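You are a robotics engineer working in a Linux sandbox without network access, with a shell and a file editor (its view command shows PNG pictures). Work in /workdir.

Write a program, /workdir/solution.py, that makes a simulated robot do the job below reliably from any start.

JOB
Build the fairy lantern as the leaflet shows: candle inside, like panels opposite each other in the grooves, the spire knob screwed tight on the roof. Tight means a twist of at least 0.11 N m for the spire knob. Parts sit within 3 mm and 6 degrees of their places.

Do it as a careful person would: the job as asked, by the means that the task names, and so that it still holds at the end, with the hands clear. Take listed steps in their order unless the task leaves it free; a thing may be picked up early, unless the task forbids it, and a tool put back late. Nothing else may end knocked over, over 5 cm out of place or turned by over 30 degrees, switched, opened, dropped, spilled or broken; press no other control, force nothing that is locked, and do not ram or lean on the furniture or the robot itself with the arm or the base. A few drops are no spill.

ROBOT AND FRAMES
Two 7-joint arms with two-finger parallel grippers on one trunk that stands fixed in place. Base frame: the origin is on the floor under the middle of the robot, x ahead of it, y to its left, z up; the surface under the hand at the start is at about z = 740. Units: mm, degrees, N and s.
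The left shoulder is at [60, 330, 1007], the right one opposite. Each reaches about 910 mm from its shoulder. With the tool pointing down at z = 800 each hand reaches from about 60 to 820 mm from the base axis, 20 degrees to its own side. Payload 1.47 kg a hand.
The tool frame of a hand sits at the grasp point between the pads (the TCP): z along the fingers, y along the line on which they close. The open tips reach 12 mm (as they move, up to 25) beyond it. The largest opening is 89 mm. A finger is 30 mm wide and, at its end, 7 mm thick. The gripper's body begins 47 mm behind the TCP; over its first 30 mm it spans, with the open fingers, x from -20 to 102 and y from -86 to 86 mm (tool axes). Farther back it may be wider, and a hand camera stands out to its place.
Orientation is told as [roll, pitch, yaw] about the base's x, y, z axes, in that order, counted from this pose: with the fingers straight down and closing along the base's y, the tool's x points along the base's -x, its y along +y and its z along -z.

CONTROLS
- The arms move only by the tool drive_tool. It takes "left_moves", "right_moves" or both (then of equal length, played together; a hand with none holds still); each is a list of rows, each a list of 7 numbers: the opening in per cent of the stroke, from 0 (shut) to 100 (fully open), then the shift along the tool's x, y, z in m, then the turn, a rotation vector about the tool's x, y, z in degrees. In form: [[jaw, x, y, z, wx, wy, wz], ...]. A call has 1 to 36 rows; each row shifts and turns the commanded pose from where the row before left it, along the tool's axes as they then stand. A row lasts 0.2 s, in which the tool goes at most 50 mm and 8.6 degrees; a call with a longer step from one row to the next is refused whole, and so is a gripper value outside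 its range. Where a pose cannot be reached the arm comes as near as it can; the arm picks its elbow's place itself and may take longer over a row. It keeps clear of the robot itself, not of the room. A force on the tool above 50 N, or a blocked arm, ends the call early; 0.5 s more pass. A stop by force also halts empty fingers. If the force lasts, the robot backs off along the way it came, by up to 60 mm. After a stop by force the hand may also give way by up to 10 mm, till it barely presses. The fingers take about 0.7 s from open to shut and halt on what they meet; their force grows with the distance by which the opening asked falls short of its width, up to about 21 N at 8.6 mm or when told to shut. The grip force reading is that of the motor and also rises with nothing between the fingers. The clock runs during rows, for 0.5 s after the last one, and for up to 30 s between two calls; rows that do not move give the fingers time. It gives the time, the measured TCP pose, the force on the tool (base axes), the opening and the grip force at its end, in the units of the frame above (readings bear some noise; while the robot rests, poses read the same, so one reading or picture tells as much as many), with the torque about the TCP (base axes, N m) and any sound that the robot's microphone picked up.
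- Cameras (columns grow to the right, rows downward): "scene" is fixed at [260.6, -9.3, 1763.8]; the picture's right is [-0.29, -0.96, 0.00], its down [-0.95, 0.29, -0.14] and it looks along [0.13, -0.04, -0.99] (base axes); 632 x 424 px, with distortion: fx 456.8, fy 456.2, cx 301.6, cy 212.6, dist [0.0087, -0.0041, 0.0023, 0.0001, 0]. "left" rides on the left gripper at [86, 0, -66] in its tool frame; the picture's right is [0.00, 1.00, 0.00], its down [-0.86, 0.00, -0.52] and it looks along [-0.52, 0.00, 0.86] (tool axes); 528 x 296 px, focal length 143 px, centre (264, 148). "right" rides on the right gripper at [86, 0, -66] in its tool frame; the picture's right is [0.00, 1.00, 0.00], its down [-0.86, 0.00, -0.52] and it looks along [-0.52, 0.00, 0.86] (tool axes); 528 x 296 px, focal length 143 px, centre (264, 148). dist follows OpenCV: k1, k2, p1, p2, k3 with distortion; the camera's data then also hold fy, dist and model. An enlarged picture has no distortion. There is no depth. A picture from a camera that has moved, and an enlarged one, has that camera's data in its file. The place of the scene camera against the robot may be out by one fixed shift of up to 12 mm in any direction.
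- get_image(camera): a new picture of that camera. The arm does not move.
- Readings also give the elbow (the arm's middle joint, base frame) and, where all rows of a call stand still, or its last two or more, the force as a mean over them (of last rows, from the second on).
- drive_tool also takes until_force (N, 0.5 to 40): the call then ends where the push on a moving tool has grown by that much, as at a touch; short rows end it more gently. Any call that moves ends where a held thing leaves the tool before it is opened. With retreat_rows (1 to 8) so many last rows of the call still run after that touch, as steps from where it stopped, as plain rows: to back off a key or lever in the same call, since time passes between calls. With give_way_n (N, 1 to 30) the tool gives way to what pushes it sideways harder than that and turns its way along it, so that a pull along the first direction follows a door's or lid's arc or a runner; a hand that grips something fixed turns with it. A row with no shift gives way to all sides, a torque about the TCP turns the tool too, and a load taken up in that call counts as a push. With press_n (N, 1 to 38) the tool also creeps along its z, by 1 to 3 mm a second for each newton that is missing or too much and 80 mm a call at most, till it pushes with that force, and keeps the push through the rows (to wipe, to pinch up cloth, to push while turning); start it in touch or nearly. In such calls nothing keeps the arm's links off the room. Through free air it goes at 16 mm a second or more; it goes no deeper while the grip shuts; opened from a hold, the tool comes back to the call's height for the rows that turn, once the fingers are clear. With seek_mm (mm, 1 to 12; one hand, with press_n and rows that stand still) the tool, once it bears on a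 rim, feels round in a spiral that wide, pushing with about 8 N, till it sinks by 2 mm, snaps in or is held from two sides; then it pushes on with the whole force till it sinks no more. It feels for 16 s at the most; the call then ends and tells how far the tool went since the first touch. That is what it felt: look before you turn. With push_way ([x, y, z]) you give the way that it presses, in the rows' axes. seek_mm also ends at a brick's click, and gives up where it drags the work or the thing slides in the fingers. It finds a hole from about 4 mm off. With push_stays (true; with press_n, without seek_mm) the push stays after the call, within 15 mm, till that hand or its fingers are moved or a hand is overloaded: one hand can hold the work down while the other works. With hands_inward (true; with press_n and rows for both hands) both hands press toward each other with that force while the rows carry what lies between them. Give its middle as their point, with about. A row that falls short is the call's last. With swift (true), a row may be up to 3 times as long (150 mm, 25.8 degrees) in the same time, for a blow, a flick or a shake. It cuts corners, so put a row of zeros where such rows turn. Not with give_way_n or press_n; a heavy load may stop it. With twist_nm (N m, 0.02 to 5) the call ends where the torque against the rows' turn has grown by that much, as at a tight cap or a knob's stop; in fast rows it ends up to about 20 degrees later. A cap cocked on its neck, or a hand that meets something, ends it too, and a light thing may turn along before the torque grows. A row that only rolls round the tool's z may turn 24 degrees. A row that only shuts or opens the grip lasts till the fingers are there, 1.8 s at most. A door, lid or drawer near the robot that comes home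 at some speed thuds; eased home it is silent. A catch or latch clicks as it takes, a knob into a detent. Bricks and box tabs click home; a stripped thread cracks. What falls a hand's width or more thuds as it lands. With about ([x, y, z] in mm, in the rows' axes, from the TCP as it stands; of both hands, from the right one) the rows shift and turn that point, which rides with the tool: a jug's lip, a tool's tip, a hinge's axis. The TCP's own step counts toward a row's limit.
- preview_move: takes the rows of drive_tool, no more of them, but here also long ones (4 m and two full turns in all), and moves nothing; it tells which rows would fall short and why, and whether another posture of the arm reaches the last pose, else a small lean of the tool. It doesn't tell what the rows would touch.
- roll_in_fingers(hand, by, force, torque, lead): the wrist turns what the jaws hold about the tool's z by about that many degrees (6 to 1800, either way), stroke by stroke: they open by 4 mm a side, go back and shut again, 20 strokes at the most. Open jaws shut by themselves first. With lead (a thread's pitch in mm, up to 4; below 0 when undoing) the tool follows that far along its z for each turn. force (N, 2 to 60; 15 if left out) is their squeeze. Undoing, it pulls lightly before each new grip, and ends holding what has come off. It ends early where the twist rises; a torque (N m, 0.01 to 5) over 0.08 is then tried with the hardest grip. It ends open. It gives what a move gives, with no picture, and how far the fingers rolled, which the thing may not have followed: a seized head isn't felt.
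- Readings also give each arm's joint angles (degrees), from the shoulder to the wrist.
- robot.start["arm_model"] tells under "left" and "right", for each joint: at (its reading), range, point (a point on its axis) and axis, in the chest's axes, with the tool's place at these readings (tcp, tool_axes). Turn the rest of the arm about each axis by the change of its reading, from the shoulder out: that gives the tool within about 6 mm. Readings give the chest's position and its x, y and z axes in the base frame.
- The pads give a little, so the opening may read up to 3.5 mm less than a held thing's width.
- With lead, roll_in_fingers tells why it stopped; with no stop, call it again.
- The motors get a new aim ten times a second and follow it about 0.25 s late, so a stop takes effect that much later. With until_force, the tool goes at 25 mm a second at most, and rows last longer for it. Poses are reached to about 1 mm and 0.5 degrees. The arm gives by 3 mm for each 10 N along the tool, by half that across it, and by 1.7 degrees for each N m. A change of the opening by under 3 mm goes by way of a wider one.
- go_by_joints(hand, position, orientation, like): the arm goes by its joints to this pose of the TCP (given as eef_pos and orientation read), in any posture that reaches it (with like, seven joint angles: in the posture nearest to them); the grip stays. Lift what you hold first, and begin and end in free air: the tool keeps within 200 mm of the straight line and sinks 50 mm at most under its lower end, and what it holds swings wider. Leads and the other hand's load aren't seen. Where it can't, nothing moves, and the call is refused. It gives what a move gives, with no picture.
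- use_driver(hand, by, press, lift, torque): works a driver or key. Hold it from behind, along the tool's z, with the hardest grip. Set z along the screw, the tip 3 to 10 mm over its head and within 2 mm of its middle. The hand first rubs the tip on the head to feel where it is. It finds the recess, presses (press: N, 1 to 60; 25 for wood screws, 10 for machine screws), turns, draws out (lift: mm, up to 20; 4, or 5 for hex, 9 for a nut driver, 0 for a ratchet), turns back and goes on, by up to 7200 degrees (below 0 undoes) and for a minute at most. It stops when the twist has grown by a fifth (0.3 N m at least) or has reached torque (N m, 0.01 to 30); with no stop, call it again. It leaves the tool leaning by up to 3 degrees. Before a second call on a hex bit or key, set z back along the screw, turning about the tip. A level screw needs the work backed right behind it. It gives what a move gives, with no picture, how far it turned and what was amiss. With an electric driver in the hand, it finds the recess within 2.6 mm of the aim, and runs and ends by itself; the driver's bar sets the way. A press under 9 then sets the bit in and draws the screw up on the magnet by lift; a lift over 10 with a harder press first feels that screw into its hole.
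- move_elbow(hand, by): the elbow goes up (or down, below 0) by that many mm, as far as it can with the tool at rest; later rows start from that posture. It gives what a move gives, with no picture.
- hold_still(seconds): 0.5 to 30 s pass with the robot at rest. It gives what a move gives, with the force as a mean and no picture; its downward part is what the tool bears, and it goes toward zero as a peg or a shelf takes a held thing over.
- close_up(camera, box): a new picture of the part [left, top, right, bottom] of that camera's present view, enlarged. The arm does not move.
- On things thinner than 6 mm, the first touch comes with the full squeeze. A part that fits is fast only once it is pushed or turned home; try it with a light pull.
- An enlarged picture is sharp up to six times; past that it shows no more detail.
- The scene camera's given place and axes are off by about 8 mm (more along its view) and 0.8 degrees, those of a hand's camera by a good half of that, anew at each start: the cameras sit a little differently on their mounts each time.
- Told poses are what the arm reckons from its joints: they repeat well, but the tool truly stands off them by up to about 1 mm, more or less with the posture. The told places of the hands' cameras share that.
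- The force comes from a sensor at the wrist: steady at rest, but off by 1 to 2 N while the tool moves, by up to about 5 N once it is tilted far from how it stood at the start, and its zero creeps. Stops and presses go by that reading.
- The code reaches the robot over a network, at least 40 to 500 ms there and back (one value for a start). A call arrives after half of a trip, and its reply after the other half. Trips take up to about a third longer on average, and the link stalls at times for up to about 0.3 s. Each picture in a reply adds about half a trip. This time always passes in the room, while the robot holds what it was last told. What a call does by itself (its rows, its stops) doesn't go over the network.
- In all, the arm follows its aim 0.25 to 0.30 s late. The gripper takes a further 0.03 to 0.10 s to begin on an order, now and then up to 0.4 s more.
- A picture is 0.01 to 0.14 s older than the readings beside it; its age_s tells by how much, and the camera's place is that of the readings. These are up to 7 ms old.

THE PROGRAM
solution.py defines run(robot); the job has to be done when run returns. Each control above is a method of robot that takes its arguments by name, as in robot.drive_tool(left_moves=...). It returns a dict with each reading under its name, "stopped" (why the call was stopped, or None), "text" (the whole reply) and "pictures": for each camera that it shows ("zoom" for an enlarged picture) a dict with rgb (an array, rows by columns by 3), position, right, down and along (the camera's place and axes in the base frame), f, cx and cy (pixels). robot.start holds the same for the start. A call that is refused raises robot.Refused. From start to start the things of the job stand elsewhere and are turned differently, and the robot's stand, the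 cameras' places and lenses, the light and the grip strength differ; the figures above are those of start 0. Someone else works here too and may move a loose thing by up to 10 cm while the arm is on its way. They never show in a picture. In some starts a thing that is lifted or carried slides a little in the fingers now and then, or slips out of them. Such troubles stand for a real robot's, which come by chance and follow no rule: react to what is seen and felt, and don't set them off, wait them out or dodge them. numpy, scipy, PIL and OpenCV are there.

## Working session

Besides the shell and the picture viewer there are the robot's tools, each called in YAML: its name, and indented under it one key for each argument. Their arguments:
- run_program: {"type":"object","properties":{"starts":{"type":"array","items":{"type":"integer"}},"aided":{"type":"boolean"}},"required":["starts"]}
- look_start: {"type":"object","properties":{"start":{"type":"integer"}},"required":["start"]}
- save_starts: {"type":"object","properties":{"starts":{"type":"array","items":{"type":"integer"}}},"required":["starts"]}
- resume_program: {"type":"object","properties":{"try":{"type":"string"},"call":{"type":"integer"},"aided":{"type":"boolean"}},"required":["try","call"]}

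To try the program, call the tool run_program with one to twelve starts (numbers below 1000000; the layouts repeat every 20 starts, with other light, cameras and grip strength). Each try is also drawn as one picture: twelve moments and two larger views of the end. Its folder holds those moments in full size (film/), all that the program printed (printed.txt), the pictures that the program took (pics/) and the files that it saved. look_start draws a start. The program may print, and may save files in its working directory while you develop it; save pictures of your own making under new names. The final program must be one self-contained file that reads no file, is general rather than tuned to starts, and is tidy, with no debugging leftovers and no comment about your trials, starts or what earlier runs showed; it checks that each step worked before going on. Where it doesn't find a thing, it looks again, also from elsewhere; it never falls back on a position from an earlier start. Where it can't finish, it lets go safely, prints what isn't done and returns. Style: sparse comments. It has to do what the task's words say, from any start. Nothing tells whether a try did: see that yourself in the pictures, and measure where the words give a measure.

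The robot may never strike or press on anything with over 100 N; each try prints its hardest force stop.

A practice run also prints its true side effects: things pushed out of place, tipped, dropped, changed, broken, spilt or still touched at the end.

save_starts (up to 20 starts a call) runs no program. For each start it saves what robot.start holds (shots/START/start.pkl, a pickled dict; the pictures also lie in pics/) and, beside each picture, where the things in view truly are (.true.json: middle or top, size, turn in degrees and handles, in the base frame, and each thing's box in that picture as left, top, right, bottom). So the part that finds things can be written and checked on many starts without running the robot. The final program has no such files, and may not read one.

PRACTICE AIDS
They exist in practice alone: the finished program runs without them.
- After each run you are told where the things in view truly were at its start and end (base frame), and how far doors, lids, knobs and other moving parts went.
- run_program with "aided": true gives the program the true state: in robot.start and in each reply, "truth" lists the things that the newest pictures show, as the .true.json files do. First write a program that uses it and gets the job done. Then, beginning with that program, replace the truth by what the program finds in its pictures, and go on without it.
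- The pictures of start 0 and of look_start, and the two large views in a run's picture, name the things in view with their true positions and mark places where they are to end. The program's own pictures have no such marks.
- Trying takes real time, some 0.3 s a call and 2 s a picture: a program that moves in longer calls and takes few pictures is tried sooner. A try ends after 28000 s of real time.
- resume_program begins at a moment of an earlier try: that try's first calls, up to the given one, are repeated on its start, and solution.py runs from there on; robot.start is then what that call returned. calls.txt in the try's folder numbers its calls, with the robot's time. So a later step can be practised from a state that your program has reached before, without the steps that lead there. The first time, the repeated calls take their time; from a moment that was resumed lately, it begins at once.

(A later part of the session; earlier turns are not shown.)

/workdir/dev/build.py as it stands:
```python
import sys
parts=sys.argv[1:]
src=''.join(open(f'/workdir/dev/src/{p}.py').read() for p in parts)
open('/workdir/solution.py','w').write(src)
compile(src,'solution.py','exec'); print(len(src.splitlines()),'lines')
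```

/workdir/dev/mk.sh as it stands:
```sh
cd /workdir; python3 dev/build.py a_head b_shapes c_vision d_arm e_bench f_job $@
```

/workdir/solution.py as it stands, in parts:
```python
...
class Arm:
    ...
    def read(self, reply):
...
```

run_program:
  starts: [2002,2101,2104,2105,2109,2110,2114,2117,2118,2122,2136,2127]

```text
start 2002: the program ran to its end; ended at 914 s after 423 calls; force stops 0; side effects: none; picture: runs/059_start2002/film.png
truly, at the start (base frame, mm): electric candle middle [299.0, 29.0, 777.0], turned -106.0 degrees; grooved post middle [330.0, 95.0, 813.0], turned -90.0 degrees; grooved post middle [400.0, 95.0, 813.0], turned -90.0 degrees; grooved post middle [470.0, 95.0, 813.0], turned -90.0 degrees; grooved post middle [540.0, 95.0, 813.0], turned -90.0 degrees; moon panel middle [327.0, 197.0, 803.0], turned -90.0 degrees; star panel middle [397.0, 197.0, 803.0], turned -90.0 degrees; moon panel middle [537.0, 197.0, 803.0], turned -90.0 degrees; star panel middle [467.0, 197.0, 803.0], turned -90.0 degrees; lantern roof middle [472.0, -247.0, 785.0], turned 8.0 degrees; spire knob middle [362.0, -234.0, 770.0], turned 146.0 degrees; lantern base middle [445.0, -65.0, 761.0], turned -90.0 degrees; lantern project board middle [435.0, -65.0, 754.0], turned -90.0 degrees; purple t-shirt middle [625.0, 444.0, 775.0], its own corners (two of the hem, then the upper outer ends) [[668.0, 444.0, 745.0], [625.0, 460.0, 745.0], [576.0, 524.0, 745.0], [636.0, 338.0, 747.0]], the middle of its top edge [574.0, 420.0, 745.0], 20% lying open; shirt basket middle [620.0, 440.0, 765.0], turned -90.0 degrees; lantern leaflet middle [766.0, -50.0, 873.0], turned -75.0 degrees
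truly, at the end (base frame, mm): electric candle middle [444.0, -64.0, 791.0], turned -16.0 degrees; grooved post middle [402.0, -21.0, 821.0], turned -1.0 degrees; grooved post middle [488.0, -22.0, 821.0], turned -91.0 degrees; grooved post middle [402.0, -107.0, 821.0], turned -1.0 degrees; grooved post middle [488.0, -108.0, 821.0], turned 180.0 degrees; moon panel middle [488.0, -66.0, 820.0], turned -91.0 degrees; star panel middle [446.0, -22.0, 820.0], turned -1.0 degrees; moon panel middle [402.0, -64.0, 820.0], turned -91.0 degrees; star panel middle [444.0, -108.0, 820.0], turned 179.0 degrees; lantern roof middle [445.0, -65.0, 905.0], turned -92.0 degrees; spire knob middle [445.0, -65.0, 950.0], turned -61.0 degrees; green t-shirt middle [616.0, -574.0, 775.0], its own corners (two of the hem, then the upper outer ends) [[572.0, -574.0, 745.0], [615.0, -590.0, 745.0], [664.0, -654.0, 745.0], [605.0, -468.0, 747.0]], the middle of its top edge [666.0, -549.0, 745.0], 20% lying open; shirt basket middle [620.0, -570.0, 765.0], turned -90.0 degrees; purple t-shirt middle [625.0, 444.0, 775.0], its own corners (two of the hem, then the upper outer ends) [[668.0, 444.0, 745.0], [625.0, 460.0, 745.0], [576.0, 524.0, 745.0], [636.0, 338.0, 747.0]], the middle of its top edge [574.0, 420.0, 745.0], 20% lying open; shirt basket middle [620.0, 440.0, 765.0], turned -90.0 degrees
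Trying again: a moon panel is not where it was.
The lantern is built.
t 914 calls 423 cpu 122

start 2101: the program ran to its end; ended at 899 s after 393 calls; force stops 0; side effects: none; picture: runs/059_start2101/film.png
truly, at the start (base frame, mm): electric candle middle [387.0, -58.0, 777.0], turned 41.0 degrees; grooved post middle [430.0, 245.0, 813.0], turned -90.0 degrees; grooved post middle [500.0, 245.0, 813.0], turned -90.0 degrees; grooved post middle [570.0, 245.0, 813.0], turned -90.0 degrees; grooved post middle [640.0, 245.0, 813.0], turned -90.0 degrees; moon panel middle [427.0, 347.0, 803.0], turned -90.0 degrees; star panel middle [497.0, 347.0, 803.0], turned -90.0 degrees; moon panel middle [637.0, 347.0, 803.0], turned -90.0 degrees; star panel middle [567.0, 347.0, 803.0], turned -90.0 degrees; lantern roof middle [634.0, -69.0, 785.0], turned 89.0 degrees; spire knob middle [358.0, 110.0, 759.0], turned -145.0 degrees; lantern base middle [545.0, 85.0, 761.0], turned -90.0 degrees; lantern project board middle [535.0, 85.0, 754.0], turned -90.0 degrees; purple t-shirt middle [725.0, 594.0, 775.0], its own corners (two of the hem, then the upper outer ends) [[768.0, 594.0, 745.0], [725.0, 610.0, 745.0], [676.0, 674.0, 745.0], [736.0, 488.0, 747.0]], the middle of its top edge [675.0, 569.0, 745.0], 20% lying open; shirt basket middle [720.0, 590.0, 765.0], turned -90.0 degrees; lantern leaflet middle [831.0, 1.0, 873.0], turned -90.0 degrees
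truly, at the end (base frame, mm): electric candle middle [546.0, 85.0, 791.0], turned -79.0 degrees; grooved post middle [502.0, 42.0, 821.0], turned 90.0 degrees; grooved post middle [503.0, 128.0, 821.0], turned -91.0 degrees; grooved post middle [589.0, 128.0, 821.0], turned -90.0 degrees; grooved post middle [588.0, 42.0, 821.0], turned 89.0 degrees; moon panel middle [503.0, 86.0, 820.0], turned 89.0 degrees; star panel middle [546.0, 128.0, 820.0], turned -1.0 degrees; moon panel middle [589.0, 84.0, 820.0], turned -91.0 degrees; star panel middle [545.0, 42.0, 820.0], turned -1.0 degrees; lantern roof middle [546.0, 85.0, 905.0], turned -2.0 degrees; spire knob middle [546.0, 85.0, 950.0], turned -136.0 degrees; green t-shirt middle [715.0, -424.0, 775.0], its own corners (two of the hem, then the upper outer ends) [[672.0, -424.0, 745.0], [715.0, -440.0, 745.0], [764.0, -504.0, 745.0], [704.0, -318.0, 747.0]], the middle of its top edge [765.0, -399.0, 745.0], 20% lying open; shirt basket middle [720.0, -420.0, 765.0], turned -90.0 degrees; purple t-shirt middle [725.0, 594.0, 775.0], its own corners (two of the hem, then the upper outer ends) [[768.0, 594.0, 745.0], [725.0, 610.0, 745.0], [676.0, 674.0, 745.0], [736.0, 488.0, 747.0]], the middle of its top edge [675.0, 569.0, 745.0], 20% lying open; shirt basket middle [720.0, 590.0, 765.0], turned -90.0 degrees
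The lantern is built.
t 899 calls 393 cpu 96

start 2104: the program ran to its end; ended at 830 s after 393 calls; force stops 0; side effects: none; picture: runs/059_start2104/film.png
truly, at the start (base frame, mm): electric candle middle [246.0, 47.0, 766.0], turned 179.0 degrees; grooved post middle [330.0, 195.0, 813.0], turned -90.0 degrees; grooved post middle [400.0, 195.0, 813.0], turned -90.0 degrees; grooved post middle [470.0, 195.0, 813.0], turned -90.0 degrees; grooved post middle [540.0, 195.0, 813.0], turned -90.0 degrees; moon panel middle [327.0, 297.0, 803.0], turned -90.0 degrees; star panel middle [397.0, 297.0, 803.0], turned -90.0 degrees; moon panel middle [537.0, 297.0, 803.0], turned -90.0 degrees; star panel middle [467.0, 297.0, 803.0], turned -90.0 degrees; lantern roof middle [537.0, -210.0, 785.0], turned 46.0 degrees; spire knob middle [418.0, -98.0, 770.0], turned -9.0 degrees; lantern base middle [445.0, 35.0, 761.0], turned -90.0 degrees; lantern project board middle [435.0, 35.0, 754.0], turned -90.0 degrees; lantern leaflet middle [776.0, -42.0, 873.0], turned -85.0 degrees
truly, at the end (base frame, mm): electric candle middle [445.0, 35.0, 791.0], turned 179.0 degrees; grooved post middle [403.0, 78.0, 821.0], turned -1.0 degrees; grooved post middle [489.0, 77.0, 821.0], turned -90.0 degrees; grooved post middle [488.0, -8.0, 821.0], turned 89.0 degrees; grooved post middle [402.0, -7.0, 821.0], turned 0.0 degrees; moon panel middle [489.0, 34.0, 820.0], turned -91.0 degrees; star panel middle [446.0, 78.0, 820.0], turned -2.0 degrees; moon panel middle [402.0, 36.0, 820.0], turned 89.0 degrees; star panel middle [444.0, -8.0, 820.0], turned -1.0 degrees; lantern roof middle [445.0, 35.0, 905.0], turned -2.0 degrees;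 spire knob middle [445.0, 35.0, 950.0], turned -88.0 degrees; green t-shirt middle [615.0, -474.0, 775.0], its own corners (two of the hem, then the upper outer ends) [[572.0, -474.0, 745.0], [615.0, -490.0, 745.0], [664.0, -554.0, 745.0], [604.0, -368.0, 747.0]], the middle of its top edge [665.0, -449.0, 745.0], 20% lying open; shirt basket middle [620.0, -470.0, 765.0], turned -90.0 degrees; purple t-shirt middle [625.0, 544.0, 775.0], its own corners (two of the hem, then the upper outer ends) [[668.0, 544.0, 745.0], [625.0, 560.0, 745.0], [576.0, 624.0, 745.0], [636.0, 438.0, 747.0]], the middle of its top edge [575.0, 519.0, 745.0], 20% lying open; shirt basket middle [620.0, 540.0, 765.0], turned -90.0 degrees
The lantern is built.
t 830 calls 393 cpu 98

start 2105: the program ran to its end; ended at 1053 s after 435 calls; force stops 0; side effects: none; picture: runs/059_start2105/film.png
truly, at the start (base frame, mm): electric candle middle [676.0, -198.0, 777.0], turned 93.0 degrees; grooved post middle [430.0, 95.0, 813.0], turned -90.0 degrees; grooved post middle [500.0, 95.0, 813.0], turned -90.0 degrees; grooved post middle [570.0, 95.0, 813.0], turned -90.0 degrees; grooved post middle [640.0, 95.0, 813.0], turned -90.0 degrees; moon panel middle [427.0, 197.0, 803.0], turned -90.0 degrees; star panel middle [497.0, 197.0, 803.0], turned -90.0 degrees; moon panel middle [637.0, 197.0, 803.0], turned -90.0 degrees; star panel middle [567.0, 197.0, 803.0], turned -90.0 degrees; lantern roof middle [407.0, -359.0, 785.0], turned 86.0 degrees; spire knob middle [414.0, -117.0, 770.0], turned 80.0 degrees; lantern base middle [545.0, -65.0, 761.0], turned -90.0 degrees; lantern project board middle [535.0, -65.0, 754.0], turned -90.0 degrees
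truly, at the end (base frame, mm): electric candle middle [545.0, -64.0, 791.0], turned -56.0 degrees; grooved post middle [587.0, -108.0, 821.0], turned 90.0 degrees; grooved post middle [502.0, -107.0, 821.0], turned -1.0 degrees; grooved post middle [502.0, -21.0, 821.0], turned -90.0 degrees; grooved post middle [588.0, -22.0, 821.0], turned -91.0 degrees; moon panel middle [588.0, -65.0, 820.0], turned 89.0 degrees; star panel middle [546.0, -21.0, 820.0], turned -1.0 degrees; moon panel middle [502.0, -64.0, 820.0], turned -91.0 degrees; star panel middle [544.0, -108.0, 820.0], turned -1.0 degrees; lantern roof middle [545.0, -64.0, 905.0], turned -92.0 degrees; spire knob middle [545.0, -64.0, 950.0], turned 2.0 degrees; green t-shirt middle [716.0, -574.0, 775.0], its own corners (two of the hem, then the upper outer ends) [[672.0, -574.0, 745.0], [715.0, -590.0, 745.0], [764.0, -654.0, 745.0], [705.0, -468.0, 747.0]], the middle of its top edge [766.0, -549.0, 745.0], 20% lying open; shirt basket middle [720.0, -570.0, 765.0], turned -90.0 degrees
Trying again: a spire knob slipped out of the fingers.
The lantern is built.
t 1053 calls 435 cpu 120

start 2109: the program ran to its end; ended at 1023 s after 457 calls; force stops 0; side effects: none; picture: runs/059_start2109/film.png
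truly, at the start (base frame, mm): electric candle middle [579.0, -19.0, 777.0], turned -86.0 degrees; grooved post middle [330.0, 145.0, 813.0], turned -90.0 degrees; grooved post middle [400.0, 145.0, 813.0], turned -90.0 degrees; grooved post middle [470.0, 145.0, 813.0], turned -90.0 degrees; grooved post middle [540.0, 145.0, 813.0], turned -90.0 degrees; moon panel middle [327.0, 247.0, 803.0], turned -90.0 degrees; star panel middle [397.0, 247.0, 803.0], turned -90.0 degrees; moon panel middle [537.0, 247.0, 803.0], turned -90.0 degrees; star panel middle [467.0, 247.0, 803.0], turned -90.0 degrees; lantern roof middle [535.0, -227.0, 785.0], turned -172.0 degrees; spire knob middle [409.0, -294.0, 770.0], turned -180.0 degrees; lantern base middle [445.0, -15.0, 761.0], turned -90.0 degrees; lantern project board middle [435.0, -15.0, 754.0], turned -90.0 degrees; lantern leaflet middle [764.0, 93.0, 873.0], turned -98.0 degrees; purple t-shirt middle [625.0, 494.0, 775.0], its own corners (two of the hem, then the upper outer ends) [[668.0, 494.0, 745.0], [625.0, 510.0, 745.0], [576.0, 574.0, 745.0], [636.0, 388.0, 747.0]], the middle of its top edge [575.0, 469.0, 745.0], 20% lying open
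truly, at the end (base frame, mm): electric candle middle [446.0, -16.0, 791.0], turned -57.0 degrees; grooved post middle [489.0, 28.0, 821.0], turned -91.0 degrees; grooved post middle [402.0, -57.0, 821.0], turned -1.0 degrees; grooved post middle [488.0, -58.0, 821.0], turned 88.0 degrees; grooved post middle [403.0, 29.0, 821.0], turned 89.0 degrees; moon panel middle [489.0, -16.0, 820.0], turned -91.0 degrees; star panel middle [446.0, 28.0, 820.0], turned -2.0 degrees; moon panel middle [402.0, -14.0, 820.0], turned -92.0 degrees; star panel middle [444.0, -58.0, 820.0], turned -2.0 degrees; lantern roof middle [445.0, -15.0, 905.0], turned -2.0 degrees; spire knob middle [445.0, -15.0, 950.0], turned -82.0 degrees; green t-shirt middle [615.0, -524.0, 775.0], its own corners (two of the hem, then the upper outer ends) [[572.0, -524.0, 745.0], [615.0, -540.0, 745.0], [664.0, -604.0, 745.0], [604.0, -418.0, 747.0]], the middle of its top edge [665.0, -499.0, 745.0], 20% lying open; shirt basket middle [620.0, -520.0, 765.0], turned -90.0 degrees; purple t-shirt middle [625.0, 494.0, 775.0], its own corners (two of the hem, then the upper outer ends) [[668.0, 494.0, 745.0], [625.0, 510.0, 745.0], [576.0, 574.0, 745.0], [636.0, 388.0, 747.0]], the middle of its top edge [575.0, 469.0, 745.0], 20% lying open; shirt basket middle [620.0, 490.0, 765.0], turned -90.0 degrees
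Trying again: a post slipped out of the fingers.
Trying again: a spire knob is not where it was.
The lantern is built.
t 1023 calls 457 cpu 151

start 2110: the program ran to its end; ended at 774 s after 379 calls; force stops 0; side effects: none; picture: runs/059_start2110/film.png
truly, at the start (base frame, mm): electric candle middle [291.0, 67.0, 777.0], turned -149.0 degrees; grooved post middle [280.0, 195.0, 813.0], turned -90.0 degrees; grooved post middle [350.0, 195.0, 813.0], turned -90.0 degrees; grooved post middle [420.0, 195.0, 813.0], turned -90.0 degrees; grooved post middle [490.0, 195.0, 813.0], turned -90.0 degrees; moon panel middle [277.0, 297.0, 803.0], turned -90.0 degrees; star panel middle [347.0, 297.0, 803.0], turned -90.0 degrees; moon panel middle [487.0, 297.0, 803.0], turned -90.0 degrees; star panel middle [417.0, 297.0, 803.0], turned -90.0 degrees; lantern roof middle [460.0, -215.0, 785.0], turned -164.0 degrees; spire knob middle [293.0, -275.0, 770.0], turned -54.0 degrees; lantern base middle [395.0, 35.0, 761.0], turned -90.0 degrees; lantern project board middle [385.0, 35.0, 754.0], turned -90.0 degrees; lantern leaflet middle [724.0, 17.0, 873.0], turned -81.0 degrees
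truly, at the end (base frame, mm): electric candle middle [396.0, 35.0, 791.0], turned 151.0 degrees; grooved post middle [353.0, 79.0, 821.0], turned -91.0 degrees; grooved post middle [352.0, -7.0, 821.0], turned -1.0 degrees; grooved post middle [438.0, -8.0, 821.0], turned 89.0 degrees; grooved post middle [439.0, 78.0, 821.0], turned -90.0 degrees; moon panel middle [352.0, 36.0, 820.0], turned -91.0 degrees; star panel middle [395.0, -8.0, 820.0], turned -1.0 degrees; moon panel middle [439.0, 35.0, 820.0], turned 89.0 degrees; star panel middle [396.0, 78.0, 820.0], turned -1.0 degrees; lantern roof middle [395.0, 36.0, 905.0], turned 89.0 degrees; spire knob middle [395.0, 36.0, 950.0], turned 52.0 degrees; green t-shirt middle [566.0, -474.0, 775.0], its own corners (two of the hem, then the upper outer ends) [[522.0, -474.0, 745.0], [565.0, -490.0, 745.0], [614.0, -554.0, 745.0], [555.0, -368.0, 747.0]], the middle of its top edge [616.0, -449.0, 745.0], 20% lying open; shirt basket middle [570.0, -470.0, 765.0], turned -90.0 degrees; purple t-shirt middle [575.0, 544.0, 775.0], its own corners (two of the hem, then the upper outer ends) [[618.0, 544.0, 745.0], [575.0, 560.0, 745.0], [526.0, 624.0, 745.0], [585.0, 438.0, 747.0]], the middle of its top edge [524.0, 520.0, 745.0], 20% lying open; shirt basket middle [570.0, 540.0, 765.0], turned -90.0 degrees; folded teal t-shirt middle [830.0, -429.0, 771.0], turned -89.0 degrees
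The lantern is built.
t 774 calls 379 cpu 93

start 2114: the program ran to its end; ended at 864 s after 369 calls; force stops 0; side effects: none; picture: runs/059_start2114/film.png
truly, at the start (base frame, mm): electric candle middle [296.0, -220.0, 777.0], turned -30.0 degrees; grooved post middle [330.0, 45.0, 813.0], turned -90.0 degrees; grooved post middle [400.0, 45.0, 813.0], turned -90.0 degrees; grooved post middle [470.0, 45.0, 813.0], turned -90.0 degrees; grooved post middle [540.0, 45.0, 813.0], turned -90.0 degrees; moon panel middle [327.0, 147.0, 803.0], turned -90.0 degrees; star panel middle [397.0, 147.0, 803.0], turned -90.0 degrees; moon panel middle [537.0, 147.0, 803.0], turned -90.0 degrees; star panel middle [467.0, 147.0, 803.0], turned -90.0 degrees; lantern roof middle [457.0, -302.0, 785.0], turned 47.0 degrees; spire knob middle [292.0, -307.0, 770.0], turned 121.0 degrees; lantern base middle [445.0, -115.0, 761.0], turned -90.0 degrees; lantern project board middle [435.0, -115.0, 754.0], turned -90.0 degrees; lantern leaflet middle [770.0, -72.0, 873.0], turned -84.0 degrees; purple t-shirt middle [625.0, 394.0, 775.0], its own corners (two of the hem, then the upper outer ends) [[668.0, 394.0, 745.0], [625.0, 410.0, 745.0], [576.0, 474.0, 745.0], [636.0, 288.0, 747.0]], the middle of its top edge [574.0, 370.0, 745.0], 20% lying open; shirt basket middle [620.0, 390.0, 765.0], turned -90.0 degrees
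truly, at the end (base frame, mm): electric candle middle [445.0, -116.0, 791.0], turned 172.0 degrees; grooved post middle [403.0, -71.0, 821.0], turned -90.0 degrees; grooved post middle [489.0, -72.0, 821.0], turned -91.0 degrees; grooved post middle [402.0, -158.0, 821.0], turned -1.0 degrees; grooved post middle [488.0, -158.0, 821.0], turned 180.0 degrees; moon panel middle [402.0, -114.0, 820.0], turned -91.0 degrees; star panel middle [446.0, -72.0, 820.0], turned -1.0 degrees; moon panel middle [488.0, -116.0, 820.0], turned -91.0 degrees; star panel middle [444.0, -158.0, 820.0], turned 179.0 degrees; lantern roof middle [445.0, -115.0, 905.0], turned -92.0 degrees; spire knob middle [445.0, -115.0, 950.0], turned -122.0 degrees; green t-shirt middle [616.0, -624.0, 775.0], its own corners (two of the hem, then the upper outer ends) [[572.0, -624.0, 745.0], [615.0, -640.0, 745.0], [664.0, -704.0, 745.0], [605.0, -518.0, 747.0]], the middle of its top edge [666.0, -599.0, 745.0], 20% lying open; shirt basket middle [620.0, -620.0, 765.0], turned -90.0 degrees; purple t-shirt middle [625.0, 394.0, 775.0], its own corners (two of the hem, then the upper outer ends) [[668.0, 394.0, 745.0], [625.0, 410.0, 745.0], [576.0, 474.0, 745.0], [636.0, 288.0, 747.0]], the middle of its top edge [574.0, 370.0, 745.0], 20% lying open
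The lantern is built.
t 864 calls 369 cpu 97

start 2117: the program ran to its end; ended at 1011 s after 452 calls; force stops 0; side effects: none; picture: runs/059_start2117/film.png
truly, at the start (base frame, mm): electric candle middle [501.0, -67.0, 777.0], turned 91.0 degrees; grooved post middle [330.0, 195.0, 813.0], turned -90.0 degrees; grooved post middle [400.0, 195.0, 813.0], turned -90.0 degrees; grooved post middle [470.0, 195.0, 813.0], turned -90.0 degrees; grooved post middle [540.0, 195.0, 813.0], turned -90.0 degrees; moon panel middle [327.0, 297.0, 803.0], turned -90.0 degrees; star panel middle [397.0, 297.0, 803.0], turned -90.0 degrees; moon panel middle [537.0, 297.0, 803.0], turned -90.0 degrees; star panel middle [467.0, 297.0, 803.0], turned -90.0 degrees; lantern roof middle [454.0, -170.0, 785.0], turned -81.0 degrees; spire knob middle [352.0, -92.0, 770.0], turned -147.0 degrees; lantern base middle [445.0, 35.0, 761.0], turned -90.0 degrees; purple t-shirt middle [625.0, 544.0, 775.0], its own corners (two of the hem, then the upper outer ends) [[668.0, 544.0, 745.0], [625.0, 560.0, 745.0], [576.0, 624.0, 745.0], [636.0, 438.0, 747.0]], the middle of its top edge [575.0, 519.0, 745.0], 20% lying open; shirt basket middle [620.0, 540.0, 765.0], turned -90.0 degrees; lantern project board middle [435.0, 35.0, 754.0], turned -90.0 degrees; lantern leaflet middle [729.0, 86.0, 873.0], turned -90.0 degrees
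truly, at the end (base frame, mm): electric candle middle [445.0, 34.0, 791.0], turned 1.0 degrees; grooved post middle [402.0, 78.0, 821.0], turned -91.0 degrees; grooved post middle [401.0, -8.0, 821.0], turned -1.0 degrees; grooved post middle [487.0, -8.0, 821.0], turned 89.0 degrees; grooved post middle [488.0, 78.0, 821.0], turned -91.0 degrees; moon panel middle [487.0, 34.0, 820.0], turned 88.0 degrees; star panel middle [443.0, -8.0, 820.0], turned -1.0 degrees; moon panel middle [401.0, 36.0, 820.0], turned -91.0 degrees; star panel middle [445.0, 78.0, 820.0], turned -1.0 degrees; lantern roof middle [444.0, 35.0, 905.0], turned 88.0 degrees; spire knob middle [444.0, 35.0, 950.0], turned -29.0 degrees; green t-shirt middle [615.0, -474.0, 775.0], its own corners (two of the hem, then the upper outer ends) [[572.0, -474.0, 745.0], [615.0, -490.0, 745.0], [664.0, -554.0, 745.0], [604.0, -368.0, 747.0]], the middle of its top edge [665.0, -449.0, 745.0], 20% lying open; shirt basket middle [620.0, -470.0, 765.0], turned -90.0 degrees; purple t-shirt middle [625.0, 544.0, 775.0], its own corners (two of the hem, then the upper outer ends) [[668.0, 544.0, 745.0], [625.0, 560.0, 745.0], [576.0, 624.0, 745.0], [636.0, 438.0, 747.0]], the middle of its top edge [575.0, 519.0, 745.0], 20% lying open; shirt basket middle [620.0, 540.0, 765.0], turned -90.0 degrees
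Trying again: a roof slipped out of the fingers.
Trying again: a spire knob slipped out of the fingers.
The lantern is built.
t 1010 calls 452 cpu 153

start 2118: the program ran to its end; ended at 810 s after 381 calls; force stops 0; side effects: none; picture: runs/059_start2118/film.png
truly, at the start (base frame, mm): electric candle middle [388.0, 34.0, 777.0], turned -39.0 degrees; grooved post middle [430.0, 145.0, 813.0], turned -90.0 degrees; grooved post middle [500.0, 145.0, 813.0], turned -90.0 degrees; grooved post middle [570.0, 145.0, 813.0], turned -90.0 degrees; grooved post middle [640.0, 145.0, 813.0], turned -90.0 degrees; moon panel middle [427.0, 247.0, 803.0], turned -90.0 degrees; star panel middle [497.0, 247.0, 803.0], turned -90.0 degrees; moon panel middle [637.0, 247.0, 803.0], turned -90.0 degrees; star panel middle [567.0, 247.0, 803.0], turned -90.0 degrees; lantern roof middle [474.0, -182.0, 785.0], turned 30.0 degrees; spire knob middle [436.0, -298.0, 770.0], turned -106.0 degrees; lantern base middle [545.0, -15.0, 761.0], turned -90.0 degrees; lantern project board middle [535.0, -15.0, 754.0], turned -90.0 degrees
truly, at the end (base frame, mm): electric candle middle [545.0, -15.0, 791.0], turned -159.0 degrees; grooved post middle [587.0, -58.0, 821.0], turned 89.0 degrees; grooved post middle [502.0, -58.0, 821.0], turned 89.0 degrees; grooved post middle [502.0, 28.0, 821.0], turned -91.0 degrees; grooved post middle [588.0, 27.0, 821.0], turned -91.0 degrees; moon panel middle [588.0, -16.0, 820.0], turned 89.0 degrees; star panel middle [545.0, -58.0, 820.0], turned -1.0 degrees; moon panel middle [502.0, -15.0, 820.0], turned -91.0 degrees; star panel middle [546.0, 28.0, 820.0], turned -1.0 degrees; lantern roof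 middle [545.0, -15.0, 905.0], turned -92.0 degrees; spire knob middle [545.0, -15.0, 950.0], turned 15.0 degrees; green t-shirt middle [716.0, -524.0, 775.0], its own corners (two of the hem, then the upper outer ends) [[672.0, -524.0, 745.0], [715.0, -540.0, 745.0], [764.0, -604.0, 745.0], [705.0, -418.0, 747.0]], the middle of its top edge [766.0, -499.0, 745.0], 20% lying open; shirt basket middle [720.0, -520.0, 765.0], turned -90.0 degrees; purple t-shirt middle [725.0, 494.0, 775.0], its own corners (two of the hem, then the upper outer ends) [[768.0, 494.0, 745.0], [725.0, 510.0, 745.0], [676.0, 574.0, 745.0], [735.0, 388.0, 747.0]], the middle of its top edge [674.0, 470.0, 745.0], 20% lying open
The lantern is built.
t 810 calls 381 cpu 93

start 2122: the program ran to its end; ended at 819 s after 385 calls; force stops 0; side effects: none; picture: runs/059_start2122/film.png
truly, at the start (base frame, mm): electric candle middle [299.0, 29.0, 777.0], turned -106.0 degrees; grooved post middle [330.0, 95.0, 813.0], turned -90.0 degrees; grooved post middle [400.0, 95.0, 813.0], turned -90.0 degrees; grooved post middle [470.0, 95.0, 813.0], turned -90.0 degrees; grooved post middle [540.0, 95.0, 813.0], turned -90.0 degrees; moon panel middle [327.0, 197.0, 803.0], turned -90.0 degrees; star panel middle [397.0, 197.0, 803.0], turned -90.0 degrees; moon panel middle [537.0, 197.0, 803.0], turned -90.0 degrees; star panel middle [467.0, 197.0, 803.0], turned -90.0 degrees; lantern roof middle [472.0, -247.0, 785.0], turned 8.0 degrees; spire knob middle [362.0, -234.0, 770.0], turned 146.0 degrees; lantern base middle [445.0, -65.0, 761.0], turned -90.0 degrees; lantern project board middle [435.0, -65.0, 754.0], turned -90.0 degrees; lantern leaflet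 middle [766.0, -50.0, 873.0], turned -75.0 degrees; purple t-shirt middle [625.0, 444.0, 775.0], its own corners (two of the hem, then the upper outer ends) [[668.0, 444.0, 745.0], [625.0, 460.0, 745.0], [576.0, 524.0, 745.0], [636.0, 338.0, 747.0]], the middle of its top edge [575.0, 419.0, 745.0], 20% lying open
truly, at the end (base frame, mm): electric candle middle [446.0, -65.0, 791.0], turned -136.0 degrees; grooved post middle [403.0, -22.0, 821.0], turned -2.0 degrees; grooved post middle [489.0, -23.0, 821.0], turned -90.0 degrees; grooved post middle [402.0, -108.0, 821.0], turned 0.0 degrees; grooved post middle [488.0, -109.0, 821.0], turned 178.0 degrees; moon panel middle [489.0, -66.0, 820.0], turned 89.0 degrees; star panel middle [446.0, -22.0, 820.0], turned -1.0 degrees; moon panel middle [402.0, -64.0, 820.0], turned -92.0 degrees; star panel middle [445.0, -108.0, 820.0], turned 0.0 degrees; lantern roof middle [445.0, -65.0, 905.0], turned 178.0 degrees; spire knob middle [445.0, -65.0, 950.0], turned -61.0 degrees; green t-shirt middle [615.0, -574.0, 775.0], its own corners (two of the hem, then the upper outer ends) [[572.0, -574.0, 745.0], [615.0, -590.0, 745.0], [664.0, -654.0, 745.0], [604.0, -468.0, 747.0]], the middle of its top edge [665.0, -549.0, 745.0], 20% lying open; shirt basket middle [620.0, -570.0, 765.0], turned -90.0 degrees; purple t-shirt middle [625.0, 444.0, 775.0], its own corners (two of the hem, then the upper outer ends) [[668.0, 444.0, 745.0], [625.0, 460.0, 745.0], [576.0, 524.0, 745.0], [636.0, 338.0, 747.0]], the middle of its top edge [575.0, 419.0, 745.0], 20% lying open; shirt basket middle [620.0, 440.0, 765.0], turned -90.0 degrees
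The lantern is built.
t 819 calls 385 cpu 104

start 2136: the program ran to its end; ended at 1022 s after 427 calls; force stops 0; side effects: none; picture: runs/059_start2136/film.png
truly, at the start (base frame, mm): electric candle middle [327.0, -96.0, 758.0], turned -87.0 degrees; grooved post middle [430.0, 45.0, 813.0], turned -90.0 degrees; grooved post middle [500.0, 45.0, 813.0], turned -90.0 degrees; grooved post middle [570.0, 45.0, 813.0], turned -90.0 degrees; grooved post middle [640.0, 45.0, 813.0], turned -90.0 degrees; moon panel middle [427.0, 147.0, 803.0], turned -90.0 degrees; star panel middle [497.0, 147.0, 803.0], turned -90.0 degrees; moon panel middle [637.0, 147.0, 803.0], turned -90.0 degrees; star panel middle [567.0, 147.0, 803.0], turned -90.0 degrees; lantern roof middle [621.0, -359.0, 785.0], turned -116.0 degrees; spire knob middle [356.0, -260.0, 762.0], turned -95.0 degrees; lantern base middle [545.0, -115.0, 761.0], turned -90.0 degrees; lantern project board middle [535.0, -115.0, 754.0], turned -90.0 degrees
truly, at the end (base frame, mm): electric candle middle [544.0, -114.0, 791.0], turned 89.0 degrees; grooved post middle [503.0, -71.0, 821.0], turned -91.0 degrees; grooved post middle [501.0, -157.0, 821.0], turned -1.0 degrees; grooved post middle [588.0, -158.0, 821.0], turned 89.0 degrees; grooved post middle [589.0, -72.0, 821.0], turned -92.0 degrees; moon panel middle [588.0, -116.0, 820.0], turned 89.0 degrees; star panel middle [546.0, -72.0, 820.0], turned -2.0 degrees; moon panel middle [502.0, -114.0, 820.0], turned -91.0 degrees; star panel middle [544.0, -158.0, 820.0], turned -1.0 degrees; lantern roof middle [545.0, -115.0, 905.0], turned 88.0 degrees; spire knob middle [545.0, -115.0, 950.0], turned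 37.0 degrees; green t-shirt middle [716.0, -624.0, 775.0], its own corners (two of the hem, then the upper outer ends) [[672.0, -624.0, 745.0], [715.0, -640.0, 745.0], [764.0, -704.0, 745.0], [705.0, -518.0, 747.0]], the middle of its top edge [766.0, -599.0, 745.0], 20% lying open; shirt basket middle [720.0, -620.0, 765.0], turned -90.0 degrees
The lantern is built.
t 1022 calls 427 cpu 112

start 2127: the program ran to its end; ended at 1026 s after 429 calls; force stops 0; side effects: none; picture: runs/059_start2127/film.png
truly, at the start (base frame, mm): electric candle middle [394.0, -226.0, 777.0], turned -172.0 degrees; grooved post middle [330.0, 95.0, 813.0], turned -90.0 degrees; grooved post middle [400.0, 95.0, 813.0], turned -90.0 degrees; grooved post middle [470.0, 95.0, 813.0], turned -90.0 degrees; grooved post middle [540.0, 95.0, 813.0], turned -90.0 degrees; moon panel middle [327.0, 197.0, 803.0], turned -90.0 degrees; star panel middle [397.0, 197.0, 803.0], turned -90.0 degrees; moon panel middle [537.0, 197.0, 803.0], turned -90.0 degrees; star panel middle [467.0, 197.0, 803.0], turned -90.0 degrees; lantern roof middle [393.0, -366.0, 785.0], turned -54.0 degrees; spire knob middle [244.0, -227.0, 759.0], turned -175.0 degrees; purple t-shirt middle [625.0, 444.0, 775.0], its own corners (two of the hem, then the upper outer ends) [[668.0, 444.0, 745.0], [625.0, 460.0, 745.0], [576.0, 524.0, 745.0], [636.0, 338.0, 747.0]], the middle of its top edge [574.0, 420.0, 745.0], 20% lying open; shirt basket middle [620.0, 440.0, 765.0], turned -90.0 degrees; lantern base middle [445.0, -65.0, 761.0], turned -90.0 degrees; lantern project board middle [435.0, -65.0, 754.0], turned -90.0 degrees
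truly, at the end (base frame, mm): electric candle middle [446.0, -64.0, 791.0], turned 7.0 degrees; grooved post middle [403.0, -21.0, 821.0], turned 0.0 degrees; grooved post middle [489.0, -22.0, 821.0], turned -92.0 degrees; grooved post middle [402.0, -107.0, 821.0], turned -1.0 degrees; grooved post middle [488.0, -108.0, 821.0], turned 180.0 degrees; moon panel middle [488.0, -66.0, 820.0], turned 89.0 degrees; star panel middle [446.0, -22.0, 820.0], turned -1.0 degrees; moon panel middle [403.0, -63.0, 820.0], turned -91.0 degrees; star panel middle [445.0, -108.0, 820.0], turned 179.0 degrees; lantern roof middle [445.0, -64.0, 905.0], turned 88.0 degrees; spire knob middle [446.0, -64.0, 950.0], turned -52.0 degrees; green t-shirt middle [616.0, -574.0, 775.0], its own corners (two of the hem, then the upper outer ends) [[572.0, -574.0, 745.0], [615.0, -590.0, 745.0], [664.0, -654.0, 745.0], [605.0, -468.0, 747.0]], the middle of its top edge [666.0, -549.0, 745.0], 20% lying open; shirt basket middle [620.0, -570.0, 765.0], turned -90.0 degrees; purple t-shirt middle [625.0, 444.0, 775.0], its own corners (two of the hem, then the upper outer ends) [[668.0, 444.0, 745.0], [625.0, 460.0, 745.0], [576.0, 524.0, 745.0], [636.0, 338.0, 747.0]], the middle of its top edge [574.0, 420.0, 745.0], 20% lying open; shirt basket middle [620.0, 440.0, 765.0], turned -90.0 degrees
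Trying again: a spire knob was not gripped well.
The lantern is built.
t 1026 calls 429 cpu 126
```

```bash
cd /workdir; for r in 2002 2127 2109; do echo == $r; grep -n -B5 -A4 "TROUBLE" runs/059_start$r/log.txt | cut -c1-175; done; grep -c "inspect ok 4" runs/059_*/log.txt | tr '\n' ' '; for f in runs/059_*/log.txt; do grep "\] twist" $f | tail -1 | cut -c1-30; done | tr '\n' ' '
```

```text
== 2002
112-[210   403] inspect ok 2 
113-[210   403] plan moon panel cost 21.4 left at [325.9 194.  804.5] pitch 0 w 3 -> [42.5  0.  20. ] 
114-[216   415]    fit moon panel views [60, 61] sc 0.87 [89 89] seen 317 moved [-1.4  1.6  1.   0.5 -1.1 -0.6] [324.5 195.6 805.4] lean 3.5 yaw -0.0 
115-[216   415] plan moon panel cost 22.6 right at [324.5 195.6 805.4] pitch 0 w 3 -> [42.5  0.  20. ] 
116-[222   426]    fit moon panel views [60, 61, 62] sc 0.63 [89 89 11] seen 470 moved [ 0.  0.  0.  0.  0. -0.] [324.5 195.6 805.5] lean 3.5 yaw -0.1 
117:[222   426] TROUBLE in fetch : a moon panel is not where it was
118-[232   443] find_again [324.1 194.6 804.9] lean 3.7 yaw -180.0  cpu 15.7
119-[236   465]    fit base views [66, 67] sc 0.78 [78 79] seen 2405 moved [-0.3 -1.   1.  -0.   0.  -0.3] [443.1 -64.4 762.5] lean 0.0 yaw 0.1 
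120-[236   465] look_over ok 
121-[236   465] plan moon panel cost 24.5 left at [324.1 194.6 804.9] pitch 0 w 3 -> [42.5  0.  20. ] 
== 2127
169-[315   698] plan spire knob cost 25.8 right at [ 444.2 -254.3  771. ] pitch 0 w 27 -> [  0.   0. 180.] 
170-[321   711]    fit spire knob views [89, 90] sc 0.71 [74 74] seen 204 moved [-0.4  0.1 -0.5  0.1  0.  -0. ] [ 443.7 -254.1  770.5] lean 0.1 yaw 0.1 
171-[321   711]    fit spire knob views [89, 90] sc 0.71 [74 75] seen 204 moved [ 0. -0. -0.  0. -0. -0.] [ 443.7 -254.1  770.5] lean 0.1 yaw 0.1 
172-[321   711] plan spire knob cost 26.4 right at [ 443.7 -254.1  770.5] pitch 0 w 27 -> [  0.   0. 180.] cpu 3.3
173-[325   723]    fit spire knob views [89, 90, 91] sc 0.74 [74 75 76] seen 308 moved [ 0.2 -0.1 -0.5 -0.  -0.   0. ] [ 443.9 -254.2  770. ] lean 0.0 yaw 0.0 
174:[330   733] TROUBLE in seize : a spire knob was not gripped well
175-[338   746] find_again [ 504.2 -208.7  769.9] lean 0.5 yaw -0.0  cpu 11.3
176-[342   764]    fit base views [95, 96] sc 0.71 [74 69] seen 1768 moved [ 0.5  0.3 -0.2 -0.   0.  -0.2] [444.8 -63.9 760.7] lean 0.1 yaw -0.2 
177-[342   764] look_over ok 
178-[342   764] plan spire knob cost 41.0 right at [ 504.2 -208.7  769.9] pitch 0 w 27 -> [  0.   0. 180.] 
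== 2109
41-[ 94   193]    fit post views [28, 29] sc 0.85 [87 87] seen 391 moved [ 0.2 -0.1  0.1  0.2  0.1  0.4] [540.3 144.9 813.1] lean 0.1 yaw 0.1 
42-[ 94   193] plan post cost 0.2 left at [540.3 144.9 813.1] pitch 0 w 18 -> [ 42.5 -42.5  10. ] 
43-[ 96   196]    fit post views [28, 29, 30] sc 0.86 [86 87 88] seen 558 moved [ 0.  0.  0.  0.  0. -0.] [540.3 144.9 813.1] lean 0.1 yaw 0.1 
44-[ 99   202] seize left tcp [540.5 144.6 851.2] yaw 90 tip [-0.   0.1] w 18.0 F [ 0.3  0.  -0.2] Mz 0.02 J [ 31  17 -11 116   4  48 -72] 
45-[101   207] STOP drive_tool stopped in row 14 (left hand): the held thing left the tool; the commanded pose is now the measured one
46:[101   207] TROUBLE in cross : a post slipped out of the fingers
47-[108   219] find_again [624.7 109.  749. ] lean 89.6 yaw -106.9  cpu 33.2
48-[112   255]    fit base views [34, 35] sc 0.87 [88 87] seen 1548 moved [ 0.1 -0.1 -0.1  0.   0.  -0. ] [445.  -15.3 760.7] lean 0.0 yaw 0.0 
49-[112   255] look_over ok 
50-[112   255] plan post cost -0.6 left at [470.1 145.  812.9] pitch 0 w 18 -> [ 42.5 -42.5  10. ] 
--
181-[347   734] plan spire knob cost 20.9 right at [ 408.9 -294.2  770.5] pitch 0 w 27 -> [  0.   0. 180.] 
182-[352   748]    fit spire knob views [97, 98] sc 0.72 [75 74] seen 202 moved [-0.  -0.2  0.1 -0.6 -0.1 -0. ] [ 408.9 -294.4  770.7] lean 0.3 yaw -0.0 
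183-[352   748]    fit spire knob views [97, 98] sc 0.72 [76 74] seen 202 moved [-0. -0. -0.  0. -0.  0.] [ 408.9 -294.4  770.7] lean 0.3 yaw -0.0 
184-[352   748] plan spire knob cost 20.7 right at [ 408.9 -294.4  770.7] pitch 0 w 27 -> [  0.   0. 180.] 
185-[356   757]    fit spire knob views [97, 98, 99] sc 0.50 [75 74  3] seen 307 moved [-0.  -0.   0.  -0.1  0.  -0. ] [ 408.9 -294.4  770.7] lean 0.1 yaw -0.0 
186:[356   757] TROUBLE in fetch : a spire knob is not where it was
187-[364   769] find_again [ 472.2 -260.8  770. ] lean 1.0 yaw -0.0  cpu 7.7
188-[368   783]    fit base views [103, 104] sc 0.72 [74 70] seen 1769 moved [ 0.1  0.1  0.  -0.   0.   0.1] [445.  -15.2 760.8] lean 0.0 yaw 0.1 
189-[368   783] look_over ok 
190-[368   783] plan spire knob cost 28.1 right at [ 472.2 -260.8  770. ] pitch 0 w 27 -> [  0.   0. 180.] 
runs/059_start2002/log.txt:0 runs/059_start2101/log.txt:1 runs/059_start2104/log.txt:0 runs/059_start2105/log.txt:1 runs/059_start2109/log.txt:0 runs/059_start2110/log.txt:0 runs/059_start2114/log.txt:0 runs/059_start2117/log.txt:0 runs/059_start2118/log.txt:0 runs/059_start2122/log.txt:0 runs/059_start2127/log.txt:0 runs/059_start2136/log.txt:0 [415   898] twist 0.29 right t [381   873] twist 0.32 right t [384   813] twist 0.22 right t [423  1023] twist 0.35 left tc [448  1005] twist 0.33 right t [371   759] twist 0.24 right t [361   846] twist 0.22 right t [444   993] twist 0.35 left tc [372   793] twist 0.29 right t [377   804] twist 0.36 right t [420  1007] twist 0.32 right t [419  1004] twist 0.27 right t 
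```

```bash
cd /workdir; sh dev/mk.sh; awk 'length>120' solution.py | wc -l; grep -n -i "debug\|pickle\|truth\|open(\|trial\b" solution.py; python3 -c "import ast;ast.parse(open('solution.py').read())"; grep -n "#" solution.py | grep -v -- "-----" | cut -c1-160; cp solution.py dev/final_v59.py
```

```text
1679 lines
0
451:        trial = Fit(kind, best.guess, views, freedom, begin=best.moved + kick, **options)
452:        if trial.score > best.score + 0.01:
453:            best = trial
271:# Middle and spread of log(red / green) and log(blue / green), with the board as neutral.
1040:            # Where the arm's postures disagree a little, the coarser fit takes their mean.
1082:# The places on the base, in the leaflet's order.
1092:# A part is gripped at `height` on its axis, `depth` beyond the TCP, and built in with the hand pitched by up to
1093:# `pitch`. It meets its place `entry` mm above it. As it may have slid, a second try counts within `slack`.
1094:# Where it sticks, the aim is nudged by `play` along its x and y.
1105:# A panel sways across its plane on the way down, so that an edge that rides on a rib drops into the groove.
1111:# A plan that is not direct first gets a better grip on the part.
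1409:        if fit.seen < 60:  # the load hides it
1480:        part.pose = at_height(fit.pose, max(fit.pose[2, 3], seat[2, 3]))  # nothing sits lower than its seat
1497:                    if part.kind is POST and latest.kind in PANELS:  # the panel wedges it and has to come out
1564:            if twists[-1] > TIGHT or sum(twist > TIGHT_ENOUGH for twist in twists) > 8:  # a weak grip slips round
```

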